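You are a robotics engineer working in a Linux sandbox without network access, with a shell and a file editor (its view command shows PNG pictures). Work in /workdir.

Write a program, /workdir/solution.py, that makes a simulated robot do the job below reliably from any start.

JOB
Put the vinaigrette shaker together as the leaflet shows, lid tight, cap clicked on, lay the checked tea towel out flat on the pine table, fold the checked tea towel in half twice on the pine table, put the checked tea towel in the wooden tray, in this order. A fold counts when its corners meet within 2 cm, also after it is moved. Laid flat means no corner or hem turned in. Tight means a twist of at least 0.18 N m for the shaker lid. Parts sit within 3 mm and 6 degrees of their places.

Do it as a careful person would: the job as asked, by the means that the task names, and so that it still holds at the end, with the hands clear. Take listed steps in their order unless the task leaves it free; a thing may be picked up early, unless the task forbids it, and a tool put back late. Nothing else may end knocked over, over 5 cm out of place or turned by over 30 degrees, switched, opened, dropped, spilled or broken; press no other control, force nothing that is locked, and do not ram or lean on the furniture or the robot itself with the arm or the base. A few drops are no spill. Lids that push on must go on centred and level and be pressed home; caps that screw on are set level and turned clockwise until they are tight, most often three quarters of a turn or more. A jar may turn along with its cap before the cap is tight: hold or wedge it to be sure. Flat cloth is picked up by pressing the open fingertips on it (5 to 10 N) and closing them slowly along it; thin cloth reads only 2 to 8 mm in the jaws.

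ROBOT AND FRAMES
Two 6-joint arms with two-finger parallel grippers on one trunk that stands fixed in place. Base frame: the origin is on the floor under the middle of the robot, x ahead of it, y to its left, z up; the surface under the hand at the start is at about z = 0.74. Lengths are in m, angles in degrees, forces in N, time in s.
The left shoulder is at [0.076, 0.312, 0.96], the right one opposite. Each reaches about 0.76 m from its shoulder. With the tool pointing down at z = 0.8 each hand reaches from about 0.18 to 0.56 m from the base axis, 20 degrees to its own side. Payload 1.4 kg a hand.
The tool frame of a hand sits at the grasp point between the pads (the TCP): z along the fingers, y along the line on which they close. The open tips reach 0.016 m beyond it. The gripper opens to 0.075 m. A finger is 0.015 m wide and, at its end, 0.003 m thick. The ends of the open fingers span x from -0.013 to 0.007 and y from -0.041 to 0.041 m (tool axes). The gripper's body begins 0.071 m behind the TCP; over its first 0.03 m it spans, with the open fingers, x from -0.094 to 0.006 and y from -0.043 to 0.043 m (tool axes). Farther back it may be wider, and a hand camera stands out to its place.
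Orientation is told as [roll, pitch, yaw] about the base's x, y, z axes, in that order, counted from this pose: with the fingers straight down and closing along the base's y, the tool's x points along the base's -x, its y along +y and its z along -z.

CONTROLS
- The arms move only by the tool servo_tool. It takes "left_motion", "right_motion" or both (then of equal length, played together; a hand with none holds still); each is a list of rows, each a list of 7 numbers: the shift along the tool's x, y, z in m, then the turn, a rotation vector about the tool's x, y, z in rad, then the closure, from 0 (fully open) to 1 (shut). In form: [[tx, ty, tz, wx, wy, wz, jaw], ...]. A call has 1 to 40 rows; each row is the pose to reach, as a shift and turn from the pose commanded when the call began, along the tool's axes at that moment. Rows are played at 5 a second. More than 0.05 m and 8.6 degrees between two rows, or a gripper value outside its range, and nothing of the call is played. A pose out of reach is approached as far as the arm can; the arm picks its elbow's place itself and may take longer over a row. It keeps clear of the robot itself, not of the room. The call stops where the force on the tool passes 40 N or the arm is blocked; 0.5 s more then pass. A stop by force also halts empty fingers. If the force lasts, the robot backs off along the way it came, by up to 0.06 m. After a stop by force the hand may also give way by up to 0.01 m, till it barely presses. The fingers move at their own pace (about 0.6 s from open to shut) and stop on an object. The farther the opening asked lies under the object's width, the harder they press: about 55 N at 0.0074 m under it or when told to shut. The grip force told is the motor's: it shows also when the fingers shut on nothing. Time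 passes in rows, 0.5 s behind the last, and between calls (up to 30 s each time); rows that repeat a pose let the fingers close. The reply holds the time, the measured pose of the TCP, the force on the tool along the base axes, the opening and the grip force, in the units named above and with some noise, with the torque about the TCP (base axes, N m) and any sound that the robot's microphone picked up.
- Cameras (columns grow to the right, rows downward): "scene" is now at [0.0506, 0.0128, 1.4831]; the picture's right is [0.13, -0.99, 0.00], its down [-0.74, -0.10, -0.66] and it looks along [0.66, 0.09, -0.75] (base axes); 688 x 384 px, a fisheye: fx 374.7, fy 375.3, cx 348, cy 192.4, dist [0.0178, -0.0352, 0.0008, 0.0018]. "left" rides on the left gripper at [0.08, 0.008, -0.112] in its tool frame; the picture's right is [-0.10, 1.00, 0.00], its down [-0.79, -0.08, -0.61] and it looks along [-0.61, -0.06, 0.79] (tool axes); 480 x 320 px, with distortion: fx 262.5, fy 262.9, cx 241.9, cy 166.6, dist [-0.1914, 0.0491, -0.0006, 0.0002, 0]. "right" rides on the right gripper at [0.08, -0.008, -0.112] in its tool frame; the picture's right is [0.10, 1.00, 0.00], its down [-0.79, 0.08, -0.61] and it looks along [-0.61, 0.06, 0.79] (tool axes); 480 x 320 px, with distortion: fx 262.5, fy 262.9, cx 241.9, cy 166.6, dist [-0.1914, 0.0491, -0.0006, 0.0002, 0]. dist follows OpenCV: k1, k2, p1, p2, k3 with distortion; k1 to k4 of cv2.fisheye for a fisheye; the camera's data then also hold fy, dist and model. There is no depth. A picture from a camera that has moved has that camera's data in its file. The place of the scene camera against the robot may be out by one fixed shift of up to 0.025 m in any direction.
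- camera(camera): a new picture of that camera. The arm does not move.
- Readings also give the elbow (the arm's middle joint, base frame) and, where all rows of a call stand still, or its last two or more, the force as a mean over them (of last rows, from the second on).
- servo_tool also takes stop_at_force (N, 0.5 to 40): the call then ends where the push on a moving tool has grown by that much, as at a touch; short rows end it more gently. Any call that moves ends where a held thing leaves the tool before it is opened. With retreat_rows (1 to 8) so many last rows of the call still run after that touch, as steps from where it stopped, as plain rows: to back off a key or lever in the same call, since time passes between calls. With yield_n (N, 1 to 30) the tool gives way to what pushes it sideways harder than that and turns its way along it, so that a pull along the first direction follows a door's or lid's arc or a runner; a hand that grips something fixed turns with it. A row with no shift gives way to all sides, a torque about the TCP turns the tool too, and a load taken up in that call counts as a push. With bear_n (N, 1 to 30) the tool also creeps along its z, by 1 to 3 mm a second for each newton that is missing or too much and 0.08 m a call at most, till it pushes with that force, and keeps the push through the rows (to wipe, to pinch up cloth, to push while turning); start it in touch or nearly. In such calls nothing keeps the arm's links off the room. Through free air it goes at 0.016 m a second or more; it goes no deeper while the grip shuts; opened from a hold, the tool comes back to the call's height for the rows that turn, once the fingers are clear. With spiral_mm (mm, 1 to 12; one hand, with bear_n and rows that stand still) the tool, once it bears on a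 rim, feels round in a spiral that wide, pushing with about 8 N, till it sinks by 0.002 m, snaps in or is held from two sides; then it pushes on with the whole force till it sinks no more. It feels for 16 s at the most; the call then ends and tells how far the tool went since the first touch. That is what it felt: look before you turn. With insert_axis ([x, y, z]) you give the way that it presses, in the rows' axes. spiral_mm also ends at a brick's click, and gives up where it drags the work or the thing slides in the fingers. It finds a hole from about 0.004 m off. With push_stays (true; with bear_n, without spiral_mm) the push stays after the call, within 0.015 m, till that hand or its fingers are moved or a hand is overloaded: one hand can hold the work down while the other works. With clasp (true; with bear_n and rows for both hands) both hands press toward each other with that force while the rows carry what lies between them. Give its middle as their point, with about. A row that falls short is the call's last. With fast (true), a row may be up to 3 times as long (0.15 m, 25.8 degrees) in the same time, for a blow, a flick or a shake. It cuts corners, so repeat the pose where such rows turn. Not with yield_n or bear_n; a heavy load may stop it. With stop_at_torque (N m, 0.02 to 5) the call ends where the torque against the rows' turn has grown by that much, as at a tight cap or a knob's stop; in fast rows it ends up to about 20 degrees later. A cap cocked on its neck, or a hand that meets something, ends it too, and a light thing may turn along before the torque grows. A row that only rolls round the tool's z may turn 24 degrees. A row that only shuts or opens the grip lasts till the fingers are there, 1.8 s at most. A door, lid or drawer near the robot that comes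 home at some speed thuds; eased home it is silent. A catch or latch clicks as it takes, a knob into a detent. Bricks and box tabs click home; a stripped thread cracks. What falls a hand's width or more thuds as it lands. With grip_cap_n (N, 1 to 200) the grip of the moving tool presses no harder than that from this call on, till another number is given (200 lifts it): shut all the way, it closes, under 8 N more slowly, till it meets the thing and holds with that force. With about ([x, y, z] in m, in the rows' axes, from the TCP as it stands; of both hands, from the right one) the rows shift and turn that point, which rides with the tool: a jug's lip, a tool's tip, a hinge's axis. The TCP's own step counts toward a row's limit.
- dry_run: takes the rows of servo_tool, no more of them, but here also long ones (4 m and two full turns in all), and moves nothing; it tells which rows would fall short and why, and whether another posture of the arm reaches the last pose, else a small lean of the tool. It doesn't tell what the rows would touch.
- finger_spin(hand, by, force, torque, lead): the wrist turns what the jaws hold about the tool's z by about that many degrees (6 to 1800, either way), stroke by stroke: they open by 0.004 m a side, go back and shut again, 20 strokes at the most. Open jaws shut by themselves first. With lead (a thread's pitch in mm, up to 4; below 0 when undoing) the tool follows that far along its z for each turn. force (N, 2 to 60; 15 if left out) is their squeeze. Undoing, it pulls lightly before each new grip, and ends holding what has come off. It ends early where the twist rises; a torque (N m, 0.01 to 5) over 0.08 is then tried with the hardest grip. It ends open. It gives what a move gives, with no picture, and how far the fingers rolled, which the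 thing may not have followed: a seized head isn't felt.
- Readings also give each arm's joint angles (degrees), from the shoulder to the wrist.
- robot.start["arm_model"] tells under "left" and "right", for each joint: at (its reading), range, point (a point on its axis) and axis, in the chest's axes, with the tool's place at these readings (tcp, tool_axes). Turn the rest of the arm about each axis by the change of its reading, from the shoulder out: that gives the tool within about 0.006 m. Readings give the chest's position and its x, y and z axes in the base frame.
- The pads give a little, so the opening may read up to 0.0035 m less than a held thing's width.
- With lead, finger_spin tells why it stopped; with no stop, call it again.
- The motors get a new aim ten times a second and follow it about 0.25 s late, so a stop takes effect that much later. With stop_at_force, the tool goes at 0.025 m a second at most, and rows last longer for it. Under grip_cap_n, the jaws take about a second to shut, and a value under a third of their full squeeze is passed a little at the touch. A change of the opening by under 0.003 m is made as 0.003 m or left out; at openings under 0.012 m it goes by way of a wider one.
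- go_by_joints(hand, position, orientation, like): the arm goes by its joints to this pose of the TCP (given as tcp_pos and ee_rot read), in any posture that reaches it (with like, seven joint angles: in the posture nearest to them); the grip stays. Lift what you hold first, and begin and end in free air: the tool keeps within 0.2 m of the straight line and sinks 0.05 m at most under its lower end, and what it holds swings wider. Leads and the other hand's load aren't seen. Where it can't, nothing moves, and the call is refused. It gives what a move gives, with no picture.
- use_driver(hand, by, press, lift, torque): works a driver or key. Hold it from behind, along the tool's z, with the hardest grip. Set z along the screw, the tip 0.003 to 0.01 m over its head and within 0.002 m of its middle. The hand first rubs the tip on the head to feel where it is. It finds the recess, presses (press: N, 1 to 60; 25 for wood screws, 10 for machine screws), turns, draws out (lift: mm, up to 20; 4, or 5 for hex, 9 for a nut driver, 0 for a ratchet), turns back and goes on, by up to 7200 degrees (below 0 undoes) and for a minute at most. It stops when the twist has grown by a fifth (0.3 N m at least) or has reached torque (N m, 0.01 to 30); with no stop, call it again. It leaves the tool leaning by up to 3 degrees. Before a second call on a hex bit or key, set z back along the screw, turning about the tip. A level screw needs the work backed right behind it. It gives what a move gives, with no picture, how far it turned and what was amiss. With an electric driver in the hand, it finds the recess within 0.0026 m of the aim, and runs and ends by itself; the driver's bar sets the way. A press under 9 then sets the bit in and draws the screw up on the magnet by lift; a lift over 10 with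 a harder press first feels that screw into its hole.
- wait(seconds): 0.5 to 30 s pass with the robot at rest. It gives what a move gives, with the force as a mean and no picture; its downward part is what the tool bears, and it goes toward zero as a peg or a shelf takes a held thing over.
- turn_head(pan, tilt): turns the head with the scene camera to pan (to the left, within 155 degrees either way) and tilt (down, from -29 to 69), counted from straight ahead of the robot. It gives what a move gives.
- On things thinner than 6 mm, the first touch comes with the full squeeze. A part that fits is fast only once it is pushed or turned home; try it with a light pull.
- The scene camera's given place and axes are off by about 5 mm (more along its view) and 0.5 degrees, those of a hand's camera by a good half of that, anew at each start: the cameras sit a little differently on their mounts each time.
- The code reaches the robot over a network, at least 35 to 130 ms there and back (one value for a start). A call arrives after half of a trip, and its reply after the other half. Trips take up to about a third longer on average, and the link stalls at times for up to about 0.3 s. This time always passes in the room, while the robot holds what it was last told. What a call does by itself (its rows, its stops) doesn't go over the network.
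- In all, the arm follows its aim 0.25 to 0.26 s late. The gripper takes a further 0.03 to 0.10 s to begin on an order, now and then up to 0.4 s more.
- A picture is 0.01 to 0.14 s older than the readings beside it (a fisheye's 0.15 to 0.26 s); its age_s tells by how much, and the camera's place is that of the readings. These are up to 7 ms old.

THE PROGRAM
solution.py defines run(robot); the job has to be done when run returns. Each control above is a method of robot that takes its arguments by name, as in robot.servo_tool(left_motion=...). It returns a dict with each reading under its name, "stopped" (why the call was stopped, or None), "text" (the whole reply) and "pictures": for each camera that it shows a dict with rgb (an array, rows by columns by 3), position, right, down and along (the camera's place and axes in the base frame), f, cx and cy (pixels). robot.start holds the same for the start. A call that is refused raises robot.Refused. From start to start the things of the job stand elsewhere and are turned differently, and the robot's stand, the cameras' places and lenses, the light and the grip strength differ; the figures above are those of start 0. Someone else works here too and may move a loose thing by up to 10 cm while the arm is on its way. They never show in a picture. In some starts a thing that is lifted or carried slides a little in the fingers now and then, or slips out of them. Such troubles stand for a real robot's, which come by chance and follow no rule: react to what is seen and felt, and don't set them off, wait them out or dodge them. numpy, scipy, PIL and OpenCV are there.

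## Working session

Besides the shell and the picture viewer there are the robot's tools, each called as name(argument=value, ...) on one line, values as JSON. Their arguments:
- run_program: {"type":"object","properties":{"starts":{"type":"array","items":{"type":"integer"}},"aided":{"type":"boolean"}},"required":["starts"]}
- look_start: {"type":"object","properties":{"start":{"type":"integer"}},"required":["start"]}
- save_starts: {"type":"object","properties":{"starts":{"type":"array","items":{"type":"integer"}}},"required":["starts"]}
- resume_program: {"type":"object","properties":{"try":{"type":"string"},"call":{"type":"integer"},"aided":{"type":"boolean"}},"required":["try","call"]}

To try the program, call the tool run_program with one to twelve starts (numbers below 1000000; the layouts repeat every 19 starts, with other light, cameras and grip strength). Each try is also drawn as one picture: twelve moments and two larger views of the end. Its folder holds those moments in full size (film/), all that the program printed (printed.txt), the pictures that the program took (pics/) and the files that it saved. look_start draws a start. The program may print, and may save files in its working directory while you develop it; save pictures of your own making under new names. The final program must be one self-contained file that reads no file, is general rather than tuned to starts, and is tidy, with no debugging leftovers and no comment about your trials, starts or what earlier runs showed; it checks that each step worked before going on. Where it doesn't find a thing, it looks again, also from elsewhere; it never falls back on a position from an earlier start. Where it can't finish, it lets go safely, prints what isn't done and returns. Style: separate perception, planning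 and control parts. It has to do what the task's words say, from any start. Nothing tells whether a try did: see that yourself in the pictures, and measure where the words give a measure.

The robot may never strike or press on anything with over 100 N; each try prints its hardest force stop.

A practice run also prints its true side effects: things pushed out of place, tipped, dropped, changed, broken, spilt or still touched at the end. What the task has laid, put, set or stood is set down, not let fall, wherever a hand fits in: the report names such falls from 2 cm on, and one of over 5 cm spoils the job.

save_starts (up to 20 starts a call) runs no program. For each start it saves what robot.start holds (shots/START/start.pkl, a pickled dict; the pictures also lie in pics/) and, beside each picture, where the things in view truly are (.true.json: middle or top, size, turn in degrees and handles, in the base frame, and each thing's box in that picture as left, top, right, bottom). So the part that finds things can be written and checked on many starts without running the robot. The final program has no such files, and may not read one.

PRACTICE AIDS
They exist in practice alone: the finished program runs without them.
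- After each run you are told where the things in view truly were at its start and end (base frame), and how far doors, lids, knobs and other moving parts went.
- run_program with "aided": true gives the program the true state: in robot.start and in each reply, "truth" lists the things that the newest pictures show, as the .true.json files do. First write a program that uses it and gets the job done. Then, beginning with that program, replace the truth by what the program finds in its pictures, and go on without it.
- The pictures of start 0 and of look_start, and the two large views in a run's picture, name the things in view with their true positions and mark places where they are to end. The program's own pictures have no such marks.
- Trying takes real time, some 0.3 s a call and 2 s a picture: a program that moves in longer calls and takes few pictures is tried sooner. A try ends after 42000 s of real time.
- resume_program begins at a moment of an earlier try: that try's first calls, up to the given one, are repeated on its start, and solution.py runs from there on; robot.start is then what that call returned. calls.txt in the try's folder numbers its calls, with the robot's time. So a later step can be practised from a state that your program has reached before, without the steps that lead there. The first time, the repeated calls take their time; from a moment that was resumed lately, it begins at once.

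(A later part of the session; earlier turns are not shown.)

View /workdir/view/a.png

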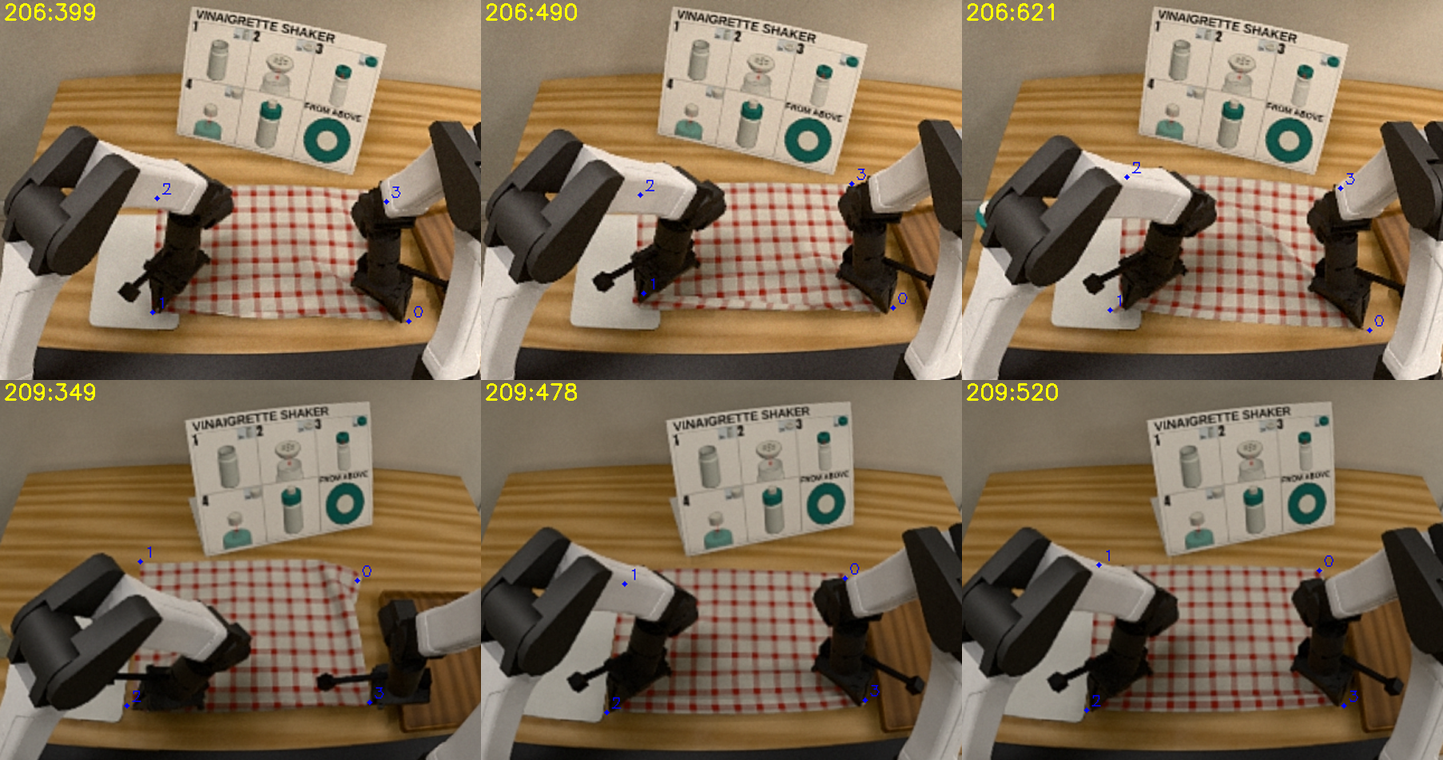

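```bash
cd /workdir/dev; python3 w4.py 3 0.7 137_206:440 137_209:401 137_213:367 136_200:765 136_203:397 136_205:462; grep -n "def towel" -A22 src/23_layout.py; grep -n "class Colours" -A32 src/20_view.py
```

```text
17:def towel_mask(view, grid, white_ground, board=None, z=TABLE + 0.002):
18-    """The cells that the towel covers.
19-
20-    Over `white_ground` only its red tells it from the rest; over the cells of the `board`, its warmer white too.
21-    """
22-    colours, reach = Colours(view), round(0.016 / grid.cell)
23-    lit = view.from_above((colours.brightness > 0.2).astype(np.float32), grid, z) > 0.9
24-    cloth, red, blue = (view.from_above(cue, grid, z) for cue in (colours.cloth, colours.red, colours.blue))
25-    checks = lit & (cloth > 0.55) & (red > 0.075)
26-    body = grown(grown(checks, reach), -reach)
27-    body = largest_piece(grown(grown(body, -1), 1))
28-    if board is not None and (board & lit & ~grown(body, reach)).sum() > 50 and body.any():
29-        levels = np.median(blue[board & lit & ~grown(body, reach)]), np.percentile(blue[body], 90)
30-        white_ground = white_ground & ~(board & (blue < np.mean(levels)) & (levels[0] > levels[1] + 0.07))
31-    least = max(0.55, 0.6 * np.median(cloth[body])) if body.any() else 0.55
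32-    mask = body | lit & (cloth > least) & (red > -0.06) & grown(body, 2 * reach) & ~white_ground
33-    return ndimage.binary_fill_holes(largest_piece(grown(grown(mask, -2), 2) | body, body))
34-
35-
36-class Layout:
37-    """What stays put on the table, as maps on the WORKTOP grid."""
38-
39-    def __init__(self, view, board, tray):
--
73:    def towel(self, view, grid):
74-        points = grid.points(0)
75-        edge = self.board.distance(points)
76-        white = (edge < 0.005) | (self.at(points, grown(self.leaflet, 1) | ~self.table) > 0)
77-        return towel_mask(view, grid, white, edge < -0.004)
113:class Colours:
114-    """Colour cues of a view, taken against the pine so that light and colour cast drop out."""
115-
116-    def __init__(self, view):
117-        self.image = view.smooth()
118-        logs = np.log(self.image + 3)
119-        blue, green = logs[..., 2] - logs[..., 0], logs[..., 1] - logs[..., 0]
120-        top = self.image.max(2)
121-        pine = (blue < -0.55) & (green > 0.55 * blue) & (green < -0.05) & (top > 40)
122-        pine &= top > 0.75 * np.median(top[pine]) if pine.any() else pine
123-        if pine.sum() < 200:
124-            self.pine, pine_blue, pine_green = np.percentile(top, 70), -0.95, -0.33
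125-        else:
126-            self.pine, pine_blue, pine_green = (np.median(cue[pine]) for cue in (top, blue, green))
127-        self.brightness = top / self.pine
128-        self.blue, self.green = blue - pine_blue, green - pine_green
129-        self.dark = self.brightness < 0.3
130-        self.pale = np.clip(self.blue / 0.8, 0, 1)
131-        self.dim = (math.log(self.pine) + pine_green - logs[..., 1]) / 0.5
132-        self.red = 0.33 * self.blue - self.green
133-        self.cloth = (self.blue - self.green) / 0.42
134-
135-
136-def steepest_fall(image, pixels, normals, reach):
137-    """Where along each normal an image falls most steeply: the offsets and the falls."""
138-    offsets = np.arange(-reach - 2, reach + 2.01, 0.5)
139-    profiles = sample(image, pixels[:, None] + normals[:, None] * offsets[:, None])
140-    falls = profiles[:, :-6] - profiles[:, 6:]
141-    middles = offsets[3:-3]
142-    best = np.argmax(falls * (1 - 0.3 * (middles / (reach + 1)) ** 2), axis=1)
143-    near = np.clip(best[:, None] + np.arange(-1, 7), 0, len(offsets) - 2)
144-    weights = np.take_along_axis(np.maximum(-np.diff(profiles), 0), near, 1) ** 2 + 1e-12
145-    return (weights * (offsets[near] + 0.25)).sum(1) / weights.sum(1), falls[np.arange(len(best)), best]
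```

View /workdir/view/a.png

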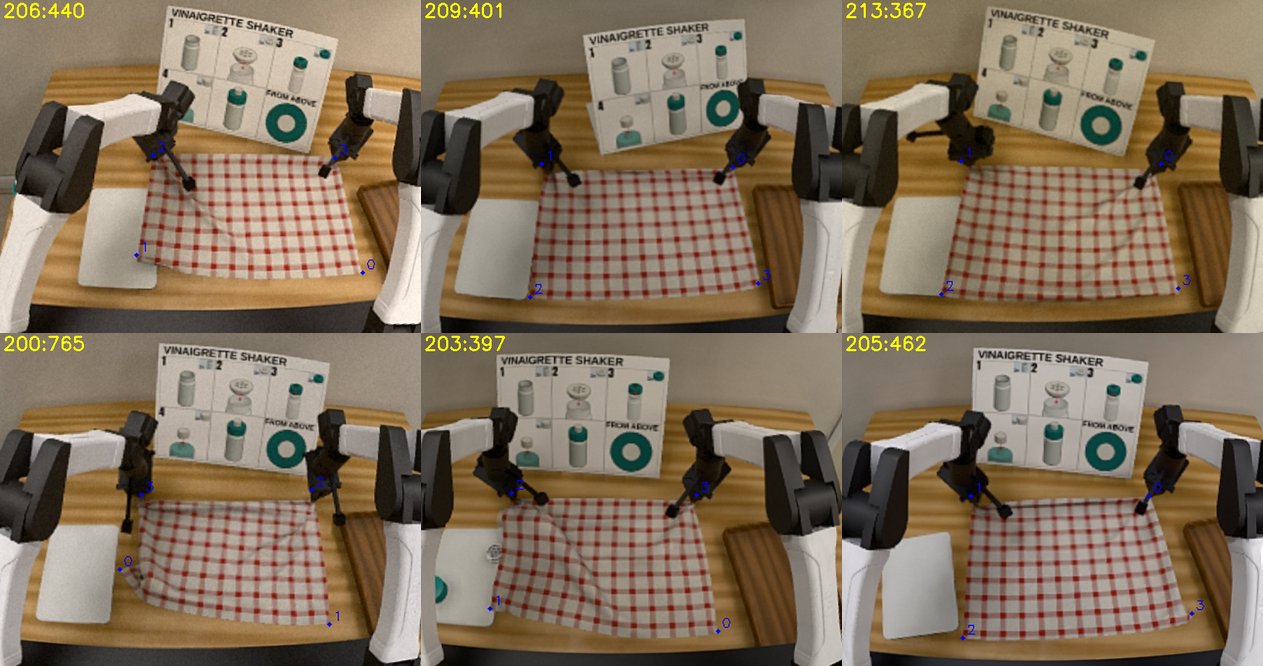

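```bash
cd /workdir/dev; grep -n "def balls" -A16 src/10_geometry.py; grep -n "def arm_gaps" -A10 src/30_planning.py; grep -n "RADII" src/*.py | head -3
cat > a6.py <<'E'
from env import *
import re,subprocess
res={}
for l in subprocess.run('python3 a4.py',shell=True,capture_output=True,text=True).stdout.splitlines():
    if l.startswith('=='): r=l[3:]
    else: res.setdefault(r,[]).append((int(l.split()[0]),l))
out=[]
for run in sys.argv[1:]:
  for d in sorted(glob.glob(f'/workdir/runs/{run}_*')):
    r=d.split('/')[-1]; L=load_log(r); ks=[k for k in L['states'] if k.startswith('laid')]
    layout=unplain(pickle.loads(L['states'][ks[0]][1]))[2][0]
    for l in open(d+'/trace.txt'):
        w=l.split()
        if len(w)>2 and w[1]=='landed' and w[2].startswith('[['):
            n=int(w[0][1:-1]); v=[v for v in L['views'] if v.fisheye and v.call<=n][-1]
            out.append((r,n,Cloth(v,layout),np.array(v.truth['checked tea towel']['own_corners']),next((x for m,x in res[r] if m>n),'')))
pickle.dump(out,open('/tmp/landed.pkl','wb'))
print(L.keys(),vars(v).keys())
E
python3 a6.py 136 137; sed -n 399,401p ../runs/137_start206/calls.txt | cut -c1-300; cat d1.py
```

```text
171:    def balls(self, q):
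172-        """The centres of the balls, of RADII, that enclose forearm, wrist and hand."""
173-        pose, points, axes = self.frames(q)
174-        return np.vstack([np.linspace(points[2], points[3], 8)[:7], np.linspace(points[3], points[4], 3),
175-                          points[4] + 0.07 * axes[4], pose.to_base(self.HAND_BALLS)])
176-
177-    def inverse(self, pose):
178-        """The joint angles for a pose, or None where it is too far away."""
179-        wrist = pose.to_base(self.WRIST) - self.base
180-        pan = bearing(wrist)
181-        local = rotation(-UP * pan) @ pose.R
182-        yaw = math.asin(min(max(local[1, 2], -1), 1))
183-        pitch = math.atan2(-local[2, 2], local[0, 2])
184-        hand = rotation((0, math.degrees(pitch), 0)) @ rotation(UP * math.degrees(yaw))
185-        rest = hand.T @ local @ self.FLANGE.T
186-        out = math.hypot(wrist[0], wrist[1]) - 0.02 - 0.074 * math.cos(pitch)
187-        up = wrist[2] + 0.074 * math.sin(pitch)
76:def arm_gaps(postures):
77-    """The room between the two arms at {arm: joint angles}: for each ball of one, and for the grippers' bodies."""
78-    these, those = (arm.chain.balls(q) for arm, q in postures.items())
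79-    this, that = (arm.chain.forward(q) for arm, q in postures.items())
80-    points = that.to_local(this.to_base(SNUG_POINTS))
81-    beyond = [abs(points - np.mean(box, 1)) - np.ptp(box, axis=1) / 2 for box in SNUG_BOXES]
82-    bodies = [(norm(np.maximum(each, 0)) + np.minimum(each.max(1), 0)).min() for each in beyond]
83-    return vec((norm(these[:, None] - those) - Chain.RADII[:, None] - Chain.RADII).min(0), bodies)
84-
85-
86-def arm_gap(arms, poses):
src/10_geometry.py:153:    RADII = vec([0.06] * 2, [0.046] * 5, [0.065] * 3, 0.035, 0.055, 0.048, 0.04, 0.025, 0.025)
src/10_geometry.py:172:        """The centres of the balls, of RADII, that enclose forearm, wrist and hand."""
src/30_planning.py:73:    return np.linalg.norm(np.maximum(beyond, 0), axis=1).min(0) - Chain.RADII
dict_keys(['calls', 'views', 'lines', 'states', 'data']) dict_keys(['rgb', 'pose', 'rated_pose', 'q', 'hand', 'focal', 'centre', 'dist', 'fisheye', 'call', 'truth'])
399 848.2 s camera
400 849.4 s servo_tool
401 852.3 s servo_tool
from env import *
r=sys.argv[1]; L=load_log(r)
for k in range(int(sys.argv[2]),int(sys.argv[3])+1):
    c=L['calls'][k-1]; a,p=c[1],c[2]
    s=' '.join(f"{h[0]}:{len(a[h+'_motion'])}r jaw {[round(x[6],2) for x in a[h+'_motion']][:7]}" for h in ('left','right') if h+'_motion' in a)
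    print(k,c[0],s,'|',p.get('time'),'open',p.get('left_opening'),p.get('right_opening'),'grip',p.get('left_grip_force'),p.get('right_grip_force'),'F',p.get('left_force'),p.get('right_force'),(p.get('stopped') or '')[:40])
```

```bash
cd /workdir/dev; cp -r src src_bak_137; cat > /tmp/e.py <<'E'
from ed import *
sub('26_cloth.py','''    @functools.cached_property
    def top(self):''','''    def tuck(self, held, balls):
        """How far the free end of the towel, laid down by corners at two `held` points, is turned in where the arms' `balls` let it show."""
        if len(self.checks) < 40:
            return math.inf
        middle = self.checks.mean(0)
        weave = Weave(self.checks, middle, weave_yaw(self.checks, bearing(middle - np.mean(held, 0)[:2])))
        rays = unit(np.insert(self.contour[::3], 2, TABLE, axis=1) - self.eye)
        in_sight = (norm(np.cross(np.array(balls) - self.eye, rays[:, None, None])) > Chain.RADII).all((1, 2))
        start = np.mean([weave.spot(point) for point in held], 0)
        rim = np.array([weave.spot(point) for point in self.contour[::3][in_sight]])
        along, aside = rim[rim[:, 0] > rim[:, 0].max() - 0.1].T
        hem = max(np.percentile(along, 85) - 0.004, start[0] + 0.3)
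        hem += ((MARGINS - hem) % CHECK).min()
        trace("tuck", mm(np.percentile(along, 85) - start[0]), mm(np.percentile(along, 85) % CHECK), mm(np.ptp(aside)), mm(np.minimum(hem - along, 0.244 - abs(aside - CHECK * round(start[1] / CHECK))).max()))  #DBG
        return np.minimum(hem - along, 0.244 - abs(aside - CHECK * round(start[1] / CHECK))).max()

    @functools.cached_property
    def top(self):''')
sub('26_cloth.py','CHECK = 0.04\n','CHECK, MARGINS = 0.04, vec(0.0145, 0.0255)\n')
E
PYTHONPATH=. python3 /tmp/e.py
cat > a7.py <<'E'
from env import *
out=pickle.load(open('/tmp/landed.pkl','rb'))
if len(out[0])==5:
    new=[];last=None
    for r,n,cl,c,after in out:
        if r!=last: L=load_log(r,False); last=r; k=[k for k in L['states'] if k.startswith('laid')][0]; S=unplain(pickle.loads(L['states'][k][1]))
        arms=S[0]
        for a in arms: a.read(L['calls'][n-2][2])
        new.append((r,n,cl,c,after,[a.pose.to_base(TIPS) for a in arms],[a.chain.balls(a.q) for a in arms]))
    pickle.dump(new,open('/tmp/landed.pkl','wb')); out=new
rows=[]
for r,n,cl,c,after,held,balls in out:
    T=[]; sol_dev.trace=lambda *a,**k:T.append(a[1:])
    t=cl.tuck(held,balls); B=held[0][0]<0.4
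    rows.append((B,t,f"{r[9:]}:{n} {T} "+' '.join(w for w in after.split()[1:] if w[0] not in ('Nn' if B else 'Ff') and not w.endswith('.'))))
for x in sorted(rows): print(x[2].replace(', ',' '))
E
python3 a7.py
```

```text
199:400 [(309 26 504 3)] aA 0.85
194:686 [(322 14 501 3)] aA 0.91
199:722 [(338 16 506 3)] aA 0.89
199:514 [(311 27 509 3)] aA 0.83
217:408 [(330 14 502 4)] bA 0.99
199:313 [(311 27 508 4)] bA 0.86
191:653 [(332 27 503 4)] aA 0.98
194:751 [(319 14 501 4)] aA 0.95
209:401 [(319 15 504 4)] bA 0.96
193:681 [(312 28 500 5)] bA 0.88
211:415 [(326 15 508 5)] bA 0.97
190:396 [(334 14 525 6)] aA 0.96
204:656 [(352 26 500 6)] aA 0.92
213:421 [(335 16 511 7)] aA 0.98
203:397 [(356 28 509 8)] bA 0.88 NL(53,17,z14) left15
191:402 [(331 26 507 8)] aA 0.97
200:699 [(331 26 501 11)] bA 0.91
193:548 [(330 26 499 12)] aA 0.93
205:462 [(334 14 488 16)] bA 0.93 NR(20,2,z1) right29
193:477 [(321 27 499 16)] bA 0.91 NL(12,4,z19)
193:390 [(345 25 501 16)] aA 0.93 NL(21,0,z13)
204:476 [(350 27 494 19)] aA 0.9 NR(-5,19,z9) right10
205:348 [(342 14 474 19)] bA 0.91 NR(8,28,z1) right32
212:451 [(324 26 505 20)] aA 0.97
204:540 [(343 26 492 20)] bA 0.92 NR(6,21,z27) right10
213:367 [(331 12 514 20)] oA 0.97 NR(18,-4,z1)
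192:776 [(345 25 504 23)] aA 0.98
206:440 [(303 26 503 26)] aA 0.9 NL(18,-1,z28)
192:432 [(332 14 502 28)] bA 0.99
212:702 [(312 13 500 30)] oA 0.88
197:570 [(333 15 471 39)] bA 0.81 NR(6,45,z30) NL(10,7,z15) right33
197:636 [(342 15 469 39)] bA 0.84 NR(10,52,z30) right33
197:700 [(322 14 422 40)] bA 0.82 NR(-1,79,z1) right78
206:530 [(297 26 503 48)] aA 0.89
200:765 [(321 27 467 56)] aA 0.78 NL(84,24,z3) left46
204:320 [(352 26 431 65)] oA 0.83
204:693 [(411 2 583 72)] bA 0.95
203:564 [(288 26 408 88)] oA 0.7
216:389 [(354 28 342 0)] oB 0.96
200:372 [(334 28 347 1)] oB 0.97
190:365 [(333 27 287 1)] oB 0.92 right9
210:642 [(346 16 308 1)] oB 0.97
214:639 [(337 28 223 1)] oB 0.93
192:741 [(335 16 273 1)] oB 0.92
207:351 [(337 26 372 1)] oB 0.98
197:670 [(353 28 178 1)] bB 0.88 FR(15,65,z11) right45
200:666 [(316 16 184 1)] oB 0.88 FL(41,2,z1)
201:348 [(336 15 260 2)] oB 0.93
204:445 [(320 16 449 2)] oB 0.87
193:335 [(333 15 314 2)] oB 0.97 FR(9,10,z21)
193:515 [(319 15 275 2)] bB 0.93
191:615 [(310 14 279 2)] oB 0.9
192:395 [(331 26 459 3)] oB 0.91 right13
194:383 [(335 16 245 3)] oB 0.96
191:369 [(332 15 350 3)] oB 0.94
197:738 [(329 24 205 4)] bB 0.8 FL(-6,78,z8) FR(67,1,z14) left84
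193:578 [(323 15 383 5)] aB 0.84 FL(27,-3,z16) FR(3,13,z1) left31
206:490 [(305 23 246 6)] aB 0.89 FL(56,1,z1) FR(26,22,z2) far33
193:425 [(313 14 337 7)] aB 0.81 FL(19,-1,z11) FR(14,25,z1) left16
204:737 [(358 15 399 7)] aB 0.97
206:399 [(313 22 250 8)] oB 0.87 FL(58,-6,z1) FR(58,-7,z1) far34
194:809 [(332 9 243 9)] aB 0.92 FL(24,-5,z6) FR(30,-10,z1) far19
209:478 [(329 9 284 9)] aB 0.93 FL(55,7,z1) FR(33,1,z1) far20
209:520 [(335 21 302 9)] aB 0.98 FR(17,3,z1)
194:653 [(326 26 225 11)] oB 0.94 FR(25,-5,z1)
194:719 [(307 12 465 12)] aB 0.83 FL(35,-2,z1) FR(72,-6,z1) far56
200:732 [(320 11 339 14)] aB 0.9 FL(44,10,z1)
204:508 [(297 14 405 14)] bB 0.81
199:266 [(335 14 356 16)] oB 0.89 FL(33,1,z1) FR(14,23,z7)
212:545 [(336 13 295 18)] aB 0.96 FR(41,27,z1)
206:621 [(340 35 196 21)] oB 0.92 FR(2,29,z23)
208:361 [(322 15 240 21)] oB 0.84
199:690 [(309 24 343 22)] oB 0.87 FR(17,-2,z1)
209:349 [(347 28 530 22)] oB 0.9 FR(55,11,z1) right30
205:383 [(353 27 498 23)] aB 0.93 FR(2,68,z4) right29
197:398 [(293 15 355 24)] oB 0.77 FL(46,4,z7) left40
205:495 [(325 25 331 24)] bB 0.8 FR(2,58,z1) right29
199:483 [(352 15 290 24)] aB 0.89 FL(25,2,z1) FR(63,4,z1) far16
199:436 [(343 16 217 24)] aB 0.91 FL(25,3,z1) FR(64,5,z1) far14
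199:366 [(326 6 344 24)] aB 0.88 FL(24,3,z1) FR(58,0,z1) far17
199:594 [(337 27 279 28)] oB 0.74 FL(61,10,z6) FR(19,-3,z1) left66
197:538 [(322 13 251 28)] oB 0.82 FR(38,100,z6) right55
208:629 [(276 26 190 31)] oB 0.71 FL(47,-2,z8)
215:519 [(324 28 297 31)] oB 0.82 FL(34,169,z6) left60
197:605 [(337 23 272 31)] bB 0.88 FR(24,94,z5) right38
212:341 [(339 15 266 34)] oB 0.95 FR(65,38,z1)
205:799 [(325 26 483 36)] oB 0.91 FL(20,22,z23) FR(61,6,z2)
211:376 [(330 29 441 43)] oB 0.84 FR(5,34,z6) right28
208:280 [(294 14 207 45)] oB 0.77
193:652 [(332 5 277 47)] oB 0.9 FL(26,-3,z9) FR(41,-2,z1) far9
205:317 [(330 27 482 50)] oB 0.88 FR(24,128,z1) right38
203:477 [(318 15 311 52)] bB 0.65
193:715 [(311 14 428 53)] aB 0.97
203:339 [(344 30 388 60)] oB 0.9 FL(-21,19,z57)
203:438 [(330 16 404 62)] aB 0.88 FL(53,2,z10)
205:425 [(349 27 466 63)] aB 0.91 FR(-1,56,z1) right28
212:385 [(335 6 296 63)] aB 0.95 FL(20,-2,z1) FR(16,4,z7)
204:581 [(320 14 426 67)] aB 0.94
215:651 [(330 28 317 67)] oB 0.94
217:366 [(351 31 216 77)] oB 0.8 FR(3,69,z1) right71
208:452 [(334 27 211 92)] oB 0.7
197:303 [(334 21 134 100)] oB 0.56
215:566 [(290 28 285 112)] bB 0.74 FL(47,167,z16) left56
203:261 [(283 15 220 137)] oB 0.53
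201:394 [] bAT 0.24
203:647 [] oB 0.66
203:726 [] oB 0.79 FR(-3,10,z6) right31
```

```bash
cd /workdir/dev; cat > a8.py <<'E'
from env import *
out=pickle.load(open('/tmp/landed.pkl','rb')); ims=[]
for r,n,cl,c,after,held,balls in out:
    if f'{r[9:]}:{n}' in sys.argv[1:]:
        im=np.repeat(cl.mask[...,None],3,2).astype(np.uint8)*120
        rays = unit(np.insert(cl.contour, 2, TABLE, axis=1) - cl.eye)
        g = (norm(np.cross(np.array(balls) - cl.eye, rays[:, None, None])) - Chain.RADII).min((1, 2))
        for p,x in zip(cl.grid.cells(cl.contour),g): cv2.circle(im,(int(p[1]),int(p[0])),1,(0,255,0) if x>.015 else (255,255,0) if x>0 else (255,0,0),-1)
        for p in cl.grid.cells(cl.checks): cv2.circle(im,(int(p[1]),int(p[0])),1,(255,255,255),-1)
        for p in cl.grid.cells(c): cv2.circle(im,(int(p[1]),int(p[0])),3,(0,255,255),-1)
        ims.append(im[::-1,::-1][:,50:480])
show(ims,3,1.0)
E
python3 a8.py 193:715 204:581 215:651 192:432 212:702 204:693
```

```text
(no output)
```

View /workdir/view/a.png

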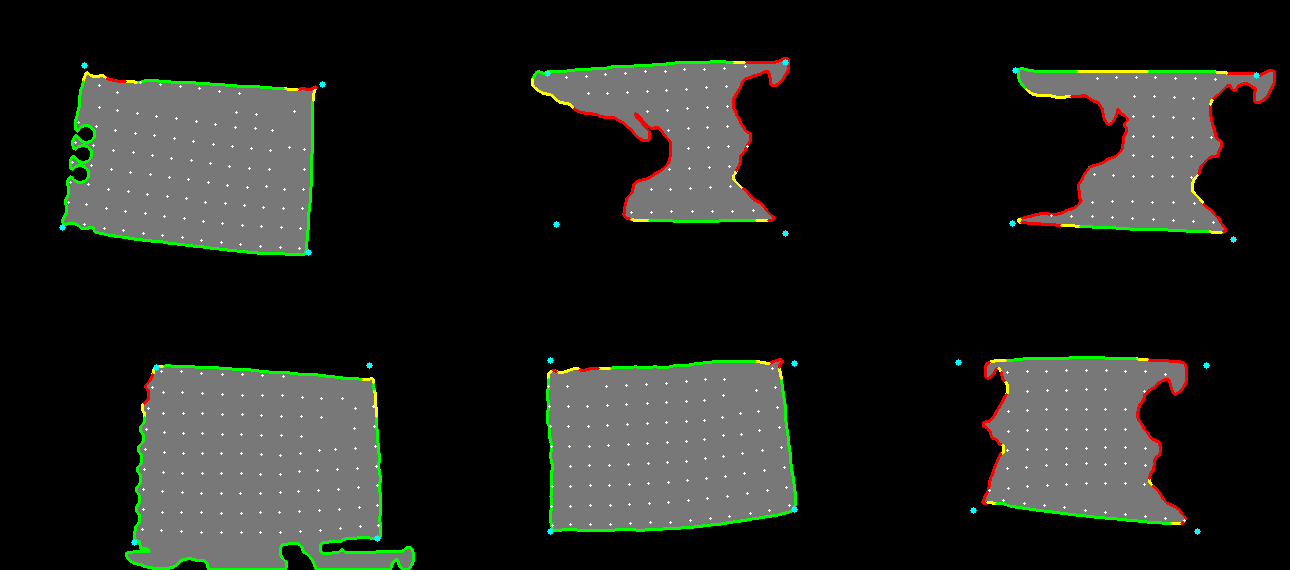

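```bash
cd /workdir/dev; sed -n 36,72p src/23_layout.py; cat > /tmp/e.py <<'E'
from ed import *
cut('26_cloth.py','    def tuck(self, held, balls):','    @functools.cached_property','''    def tuck(self, held, balls):
        """How far the free end of the towel, laid down by two `held` corners, is turned in, as far as the arms' `balls` let it show."""
        middle, hull = self.checks.mean(0), ConvexHull(self.contour).equations
        weave = Weave(self.checks, middle, weave_yaw(self.checks, bearing(middle - np.mean(held, 0)[:2])))
        rays = unit(np.insert(self.contour, 2, TABLE, axis=1) - self.eye)
        usable = (norm(np.cross(np.array(balls) - self.eye, rays[:, None, None])) > Chain.RADII + 0.008).all((1, 2))
        usable &= (self.contour @ hull[:, :2].T + hull[:, 2]).max(1) > -0.005
        start = np.mean([weave.spot(point) for point in held], 0)
        along, aside = np.array([weave.spot(point) for point in self.contour[usable][::3]]).reshape(-1, 2).T
        end = along > max(along.max(initial=0) - 0.1, start[0] + 0.2)
        if not end.any():
            return math.inf
        hem = max(np.percentile(along[end], 85) - 0.0045, start[0] + 0.29)
        hem += ((MARGINS - hem) % CHECK).min()
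        return np.minimum(hem - along, 0.241 - abs(aside - CHECK * round(start[1] / CHECK)))[end].max()

''')
E
PYTHONPATH=. python3 /tmp/e.py; grep -n "import" src/10_geometry.py; sed -i 's/from scipy.spatial import cKDTree/from scipy.spatial import ConvexHull, cKDTree/' src/10_geometry.py; sed -i 's/{T}/{min(t*1000,999):.0f}/' a7.py; python3 a7.py | cut -c1-48 | paste - - - | column -t -s$'\t'
```

```text
class Layout:
    """What stays put on the table, as maps on the WORKTOP grid."""

    def __init__(self, view, board, tray):
        self.board, self.tray = board, tray
        colours, points = Colours(view), WORKTOP.points(TABLE)
        cloth = view.from_above(colours.cloth, WORKTOP)
        lit = view.from_above(colours.brightness, WORKTOP) > 0.35
        pine = grown(grown(lit & (cloth < 0.45), -3), 3)
        rows = pine[(points[:, 0, 0] > 0.2) & (points[:, 0, 0] < 0.6)].mean(0) > 0.15
        self.table = convex_hull(np.tile(rows, (len(points), 1)))
        on_board = board.distance(points) < 0.008
        towel = towel_mask(view, WORKTOP, on_board | (points[..., 0] > 0.6))
        paper = grown(grown(lit & (cloth > 0.7) & self.table & (points[..., 0] > 0.56) & ~grown(towel, 1), -9), 9)
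        self.leaflet = convex_hull(largest_piece(paper)) if paper.sum() > 300 else points[..., 0] > 0.62
        self.leaflet = convex_hull(self.leaflet | np.roll(self.leaflet, 2, 0) & (points[..., 0] > 0.6))
        self.heap = towel_mask(view, WORKTOP, np.ones(WORKTOP.shape, bool))
        self.bare = self.table & ~self.leaflet & (tray.distance(points) > 0)
        self.bare[[0, -1]] = self.bare[:, [0, -1]] = False
        self.heights = np.maximum.reduce([
            BOARD_HEIGHT * (board.distance(points) < 0),
            TRAY_HEIGHT * (abs(tray.distance(points) + 0.003) < 0.008),
            np.minimum(3.2 * WORKTOP.cell * ndimage.distance_transform_edt(self.leaflet) + 0.03, 0.27) * self.leaflet])

    def follow_tray(self, view):
        """Takes note of the tray's new place if it has been moved."""
        tray = find_tray(view)
        trace("tray?", tray and (mm(tray.centre - self.tray.centre), round(tray.yaw - self.tray.yaw)))  #DBG
        if tray and (norm(tray.centre - self.tray.centre) > 0.03 or abs(tray.yaw - self.tray.yaw) > 8):
            self.tray = tray

    @staticmethod
    def at(points, image):
        """The values of a WORKTOP map under these points."""
        cells = np.moveaxis(WORKTOP.cells(points), -1, 0)
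        return ndimage.map_coordinates(image.astype(np.float32), cells, order=0, mode="nearest")

8:import contextlib
9:import functools
10:import itertools
11:import math
12:import re
13:from dataclasses import dataclass, replace
15:import cv2
16:import numpy as np
17:from scipy import ndimage
18:from scipy.optimize import least_squares
19:from scipy.spatial import cKDTree
20:from scipy.spatial.transform import Rotationbash: column: command not found
```

```bash
cd /workdir/dev; python3 a7.py 2>&1| cut -c1-48 | paste -d'|' - - - 
```

```text
213:421 1 aA 0.98|191:653 2 aA 0.98|203:397 2 bA 0.88 NL(53,17,z14) left15
199:400 2 aA 0.85|211:415 2 bA 0.97|194:686 2 aA 0.91
193:681 2 bA 0.88|199:313 2 bA 0.86|194:751 3 aA 0.95
199:514 3 aA 0.83|199:722 3 aA 0.89|217:408 3 bA 0.99
209:401 4 bA 0.96|191:402 5 aA 0.97|204:656 6 aA 0.92
205:462 6 bA 0.93 NR(20,2,z1) right29|190:396 6 aA 0.96|206:530 11 aA 0.89
200:699 11 bA 0.91|193:548 11 aA 0.93|192:432 11 bA 0.99
192:776 12 aA 0.98|193:477 15 bA 0.91 NL(12,4,z19)|193:390 16 aA 0.93 NL(21,0,z13)
204:476 16 aA 0.9 NR(-5,19,z9) right10|212:451 16 aA 0.97|205:348 16 bA 0.91 NR(8,28,z1) right32
204:540 17 bA 0.92 NR(6,21,z27) right10|213:367 19 oA 0.97 NR(18,-4,z1)|206:440 21 aA 0.9 NL(18,-1,z28)
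204:693 22 bA 0.95|212:702 27 oA 0.88|197:636 32 bA 0.84 NR(10,52,z30) right33
197:570 33 bA 0.81 NR(6,45,z30) NL(10,7,z15) rig|197:700 37 bA 0.82 NR(-1,79,z1) right78|200:765 55 aA 0.78 NL(84,24,z3) left46
204:320 62 oA 0.83|203:564 85 oA 0.7|203:726 -0 oB 0.79 FR(-3,10,z6) right31
216:389 0 oB 0.96|200:372 0 oB 0.97|215:651 0 oB 0.94
190:365 1 oB 0.92 right9|210:642 1 oB 0.97|208:361 1 oB 0.84
214:639 1 oB 0.93|200:666 1 oB 0.88 FL(41,2,z1)|204:737 1 aB 0.97
192:741 1 oB 0.92|207:351 1 oB 0.98|197:670 1 bB 0.88 FR(15,65,z11) right45
201:348 2 oB 0.93|193:335 2 oB 0.97 FR(9,10,z21)|191:369 2 oB 0.94
204:445 2 oB 0.87|191:615 2 oB 0.9|193:515 2 bB 0.93
194:383 2 oB 0.96|204:581 3 aB 0.94|192:395 3 oB 0.91 right13
197:738 3 bB 0.8 FL(-6,78,z8) FR(67,1,z14) left8|204:508 3 bB 0.81|193:578 4 aB 0.84 FL(27,-3,z16) FR(3,13,z1) left
193:715 4 aB 0.97|197:538 5 oB 0.82 FR(38,100,z6) right55|200:732 5 aB 0.9 FL(44,10,z1)
206:490 5 aB 0.89 FL(56,1,z1) FR(26,22,z2) far33|193:425 6 aB 0.81 FL(19,-1,z11) FR(14,25,z1) lef|206:399 8 oB 0.87 FL(58,-6,z1) FR(58,-7,z1) far3
194:809 8 aB 0.92 FL(24,-5,z6) FR(30,-10,z1) far|209:520 9 aB 0.98 FR(17,3,z1)|209:478 9 aB 0.93 FL(55,7,z1) FR(33,1,z1) far20
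197:398 9 oB 0.77 FL(46,4,z7) left40|194:653 10 oB 0.94 FR(25,-5,z1)|199:266 11 oB 0.89 FL(33,1,z1) FR(14,23,z7)
205:383 11 aB 0.93 FR(2,68,z4) right29|212:385 12 aB 0.95 FL(20,-2,z1) FR(16,4,z7)|194:719 12 aB 0.83 FL(35,-2,z1) FR(72,-6,z1) far
199:436 13 aB 0.91 FL(25,3,z1) FR(64,5,z1) far14|203:438 15 aB 0.88 FL(53,2,z10)|215:519 15 oB 0.82 FL(34,169,z6) left60
212:545 16 aB 0.96 FR(41,27,z1)|199:594 18 oB 0.74 FL(61,10,z6) FR(19,-3,z1) lef|193:652 18 oB 0.9 FL(26,-3,z9) FR(41,-2,z1) far9
205:425 19 aB 0.91 FR(-1,56,z1) right28|205:495 21 bB 0.8 FR(2,58,z1) right29|209:349 21 oB 0.9 FR(55,11,z1) right30
206:621 21 oB 0.92 FR(2,29,z23)|199:690 21 oB 0.87 FR(17,-2,z1)|203:647 23 oB 0.66
208:280 23 oB 0.77|215:566 25 bB 0.74 FL(47,167,z16) left56|199:483 26 aB 0.89 FL(25,2,z1) FR(63,4,z1) far16
197:605 28 bB 0.88 FR(24,94,z5) right38|208:452 29 oB 0.7|199:366 29 aB 0.88 FL(24,3,z1) FR(58,0,z1) far17
211:376 30 oB 0.84 FR(5,34,z6) right28|212:341 31 oB 0.95 FR(65,38,z1)|208:629 31 oB 0.71 FL(47,-2,z8)
205:799 34 oB 0.91 FL(20,22,z23) FR(61,6,z2)|203:261 34 oB 0.53|203:339 41 oB 0.9 FL(-21,19,z57)
205:317 47 oB 0.88 FR(24,128,z1) right38|203:477 51 bB 0.65|217:366 74 oB 0.8 FR(3,69,z1) right71
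197:303 93 oB 0.56|201:394 999 bAT 0.24|
```

```bash
cd /workdir; cp solution.py /tmp/sol137.py; cat > solution.py <<'E'
def run(robot):
    def p(r): return r['time'], r['right_tcp_pos']
    print(p(robot.start))
    for rows in ([-0.14],[0.14],[-0.14,0],[-0.07,-0.14,0]):
        print(rows,p(robot.servo_tool(right_motion=[[x,0,0,0,0,0,0] for x in rows],fast=True)),p(robot.wait(seconds=0.5)),p(robot.wait(seconds=1)))
E
```

```text
(no output)
```

run_program(starts=[159], aided=true)

```text
start 159: the program ran to its end; ended at 15 s after 12 calls; force stops 0; side effects: none; picture: runs/138_start159/film.png
truly, at the start (base frame, m): vinaigrette shaker middle [0.412, 0.199, 0.807], turned 68.0 degrees; strainer insert middle [0.397, 0.331, 0.754], turned -109.0 degrees; shaker lid middle [0.308, 0.271, 0.766], turned 86.0 degrees; spout cap middle [0.28, 0.192, 0.753], turned -58.0 degrees; checked tea towel middle [0.34, -0.112, 0.767], its own corners [[0.363, -0.172, 0.741], [0.219, -0.064, 0.741], [0.258, -0.163, 0.745], [0.501, -0.062, 0.741]], 16% lying open; pine table top [0.535, -0.1, 0.74], turned -90.0 degrees; linen tray top [0.331, -0.417, 0.745], turned -102.0 degrees; prep board middle [0.312, 0.282, 0.743], turned -100.0 degrees; wooden tray middle [0.331, -0.417, 0.755], turned -102.0 degrees
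truly, at the end (base frame, m): vinaigrette shaker middle [0.412, 0.199, 0.807], turned 68.0 degrees; strainer insert middle [0.397, 0.331, 0.754], turned -109.0 degrees; shaker lid middle [0.308, 0.271, 0.766], turned 86.0 degrees; spout cap middle [0.28, 0.192, 0.753], turned -58.0 degrees; checked tea towel middle [0.34, -0.112, 0.767], its own corners [[0.363, -0.172, 0.741], [0.219, -0.064, 0.741], [0.258, -0.163, 0.745], [0.501, -0.062, 0.741]], 16% lying open; pine table top [0.535, -0.1, 0.74], turned -90.0 degrees; linen tray top [0.331, -0.417, 0.745], turned -102.0 degrees; prep board middle [0.312, 0.282, 0.743], turned -100.0 degrees; wooden tray middle [0.331, -0.417, 0.755], turned -102.0 degrees
(0.0, [0.256, -0.0944, 1.0095])
[-0.14] (0.8, [0.3418, -0.0929, 1.0067]) (1.9, [0.3395, -0.0953, 1.0092]) (3.5, [0.3396, -0.0953, 1.0093])
[0.14] (4.4, [0.2005, -0.0938, 1.0169]) (5.5, [0.2001, -0.093, 1.0146]) (7.2, [0.2002, -0.0931, 1.0145])
[-0.14, 0] (8.2, [0.2001, -0.0935, 1.007]) (9.3, [0.1976, -0.0933, 1.0101]) (10.9, [0.1976, -0.0934, 1.01])
[-0.07, -0.14, 0] (12.1, [0.2053, -0.0955, 1.0146]) (13.2, [0.2033, -0.0956, 1.0172]) (14.9, [0.2033, -0.0957, 1.0171])
```

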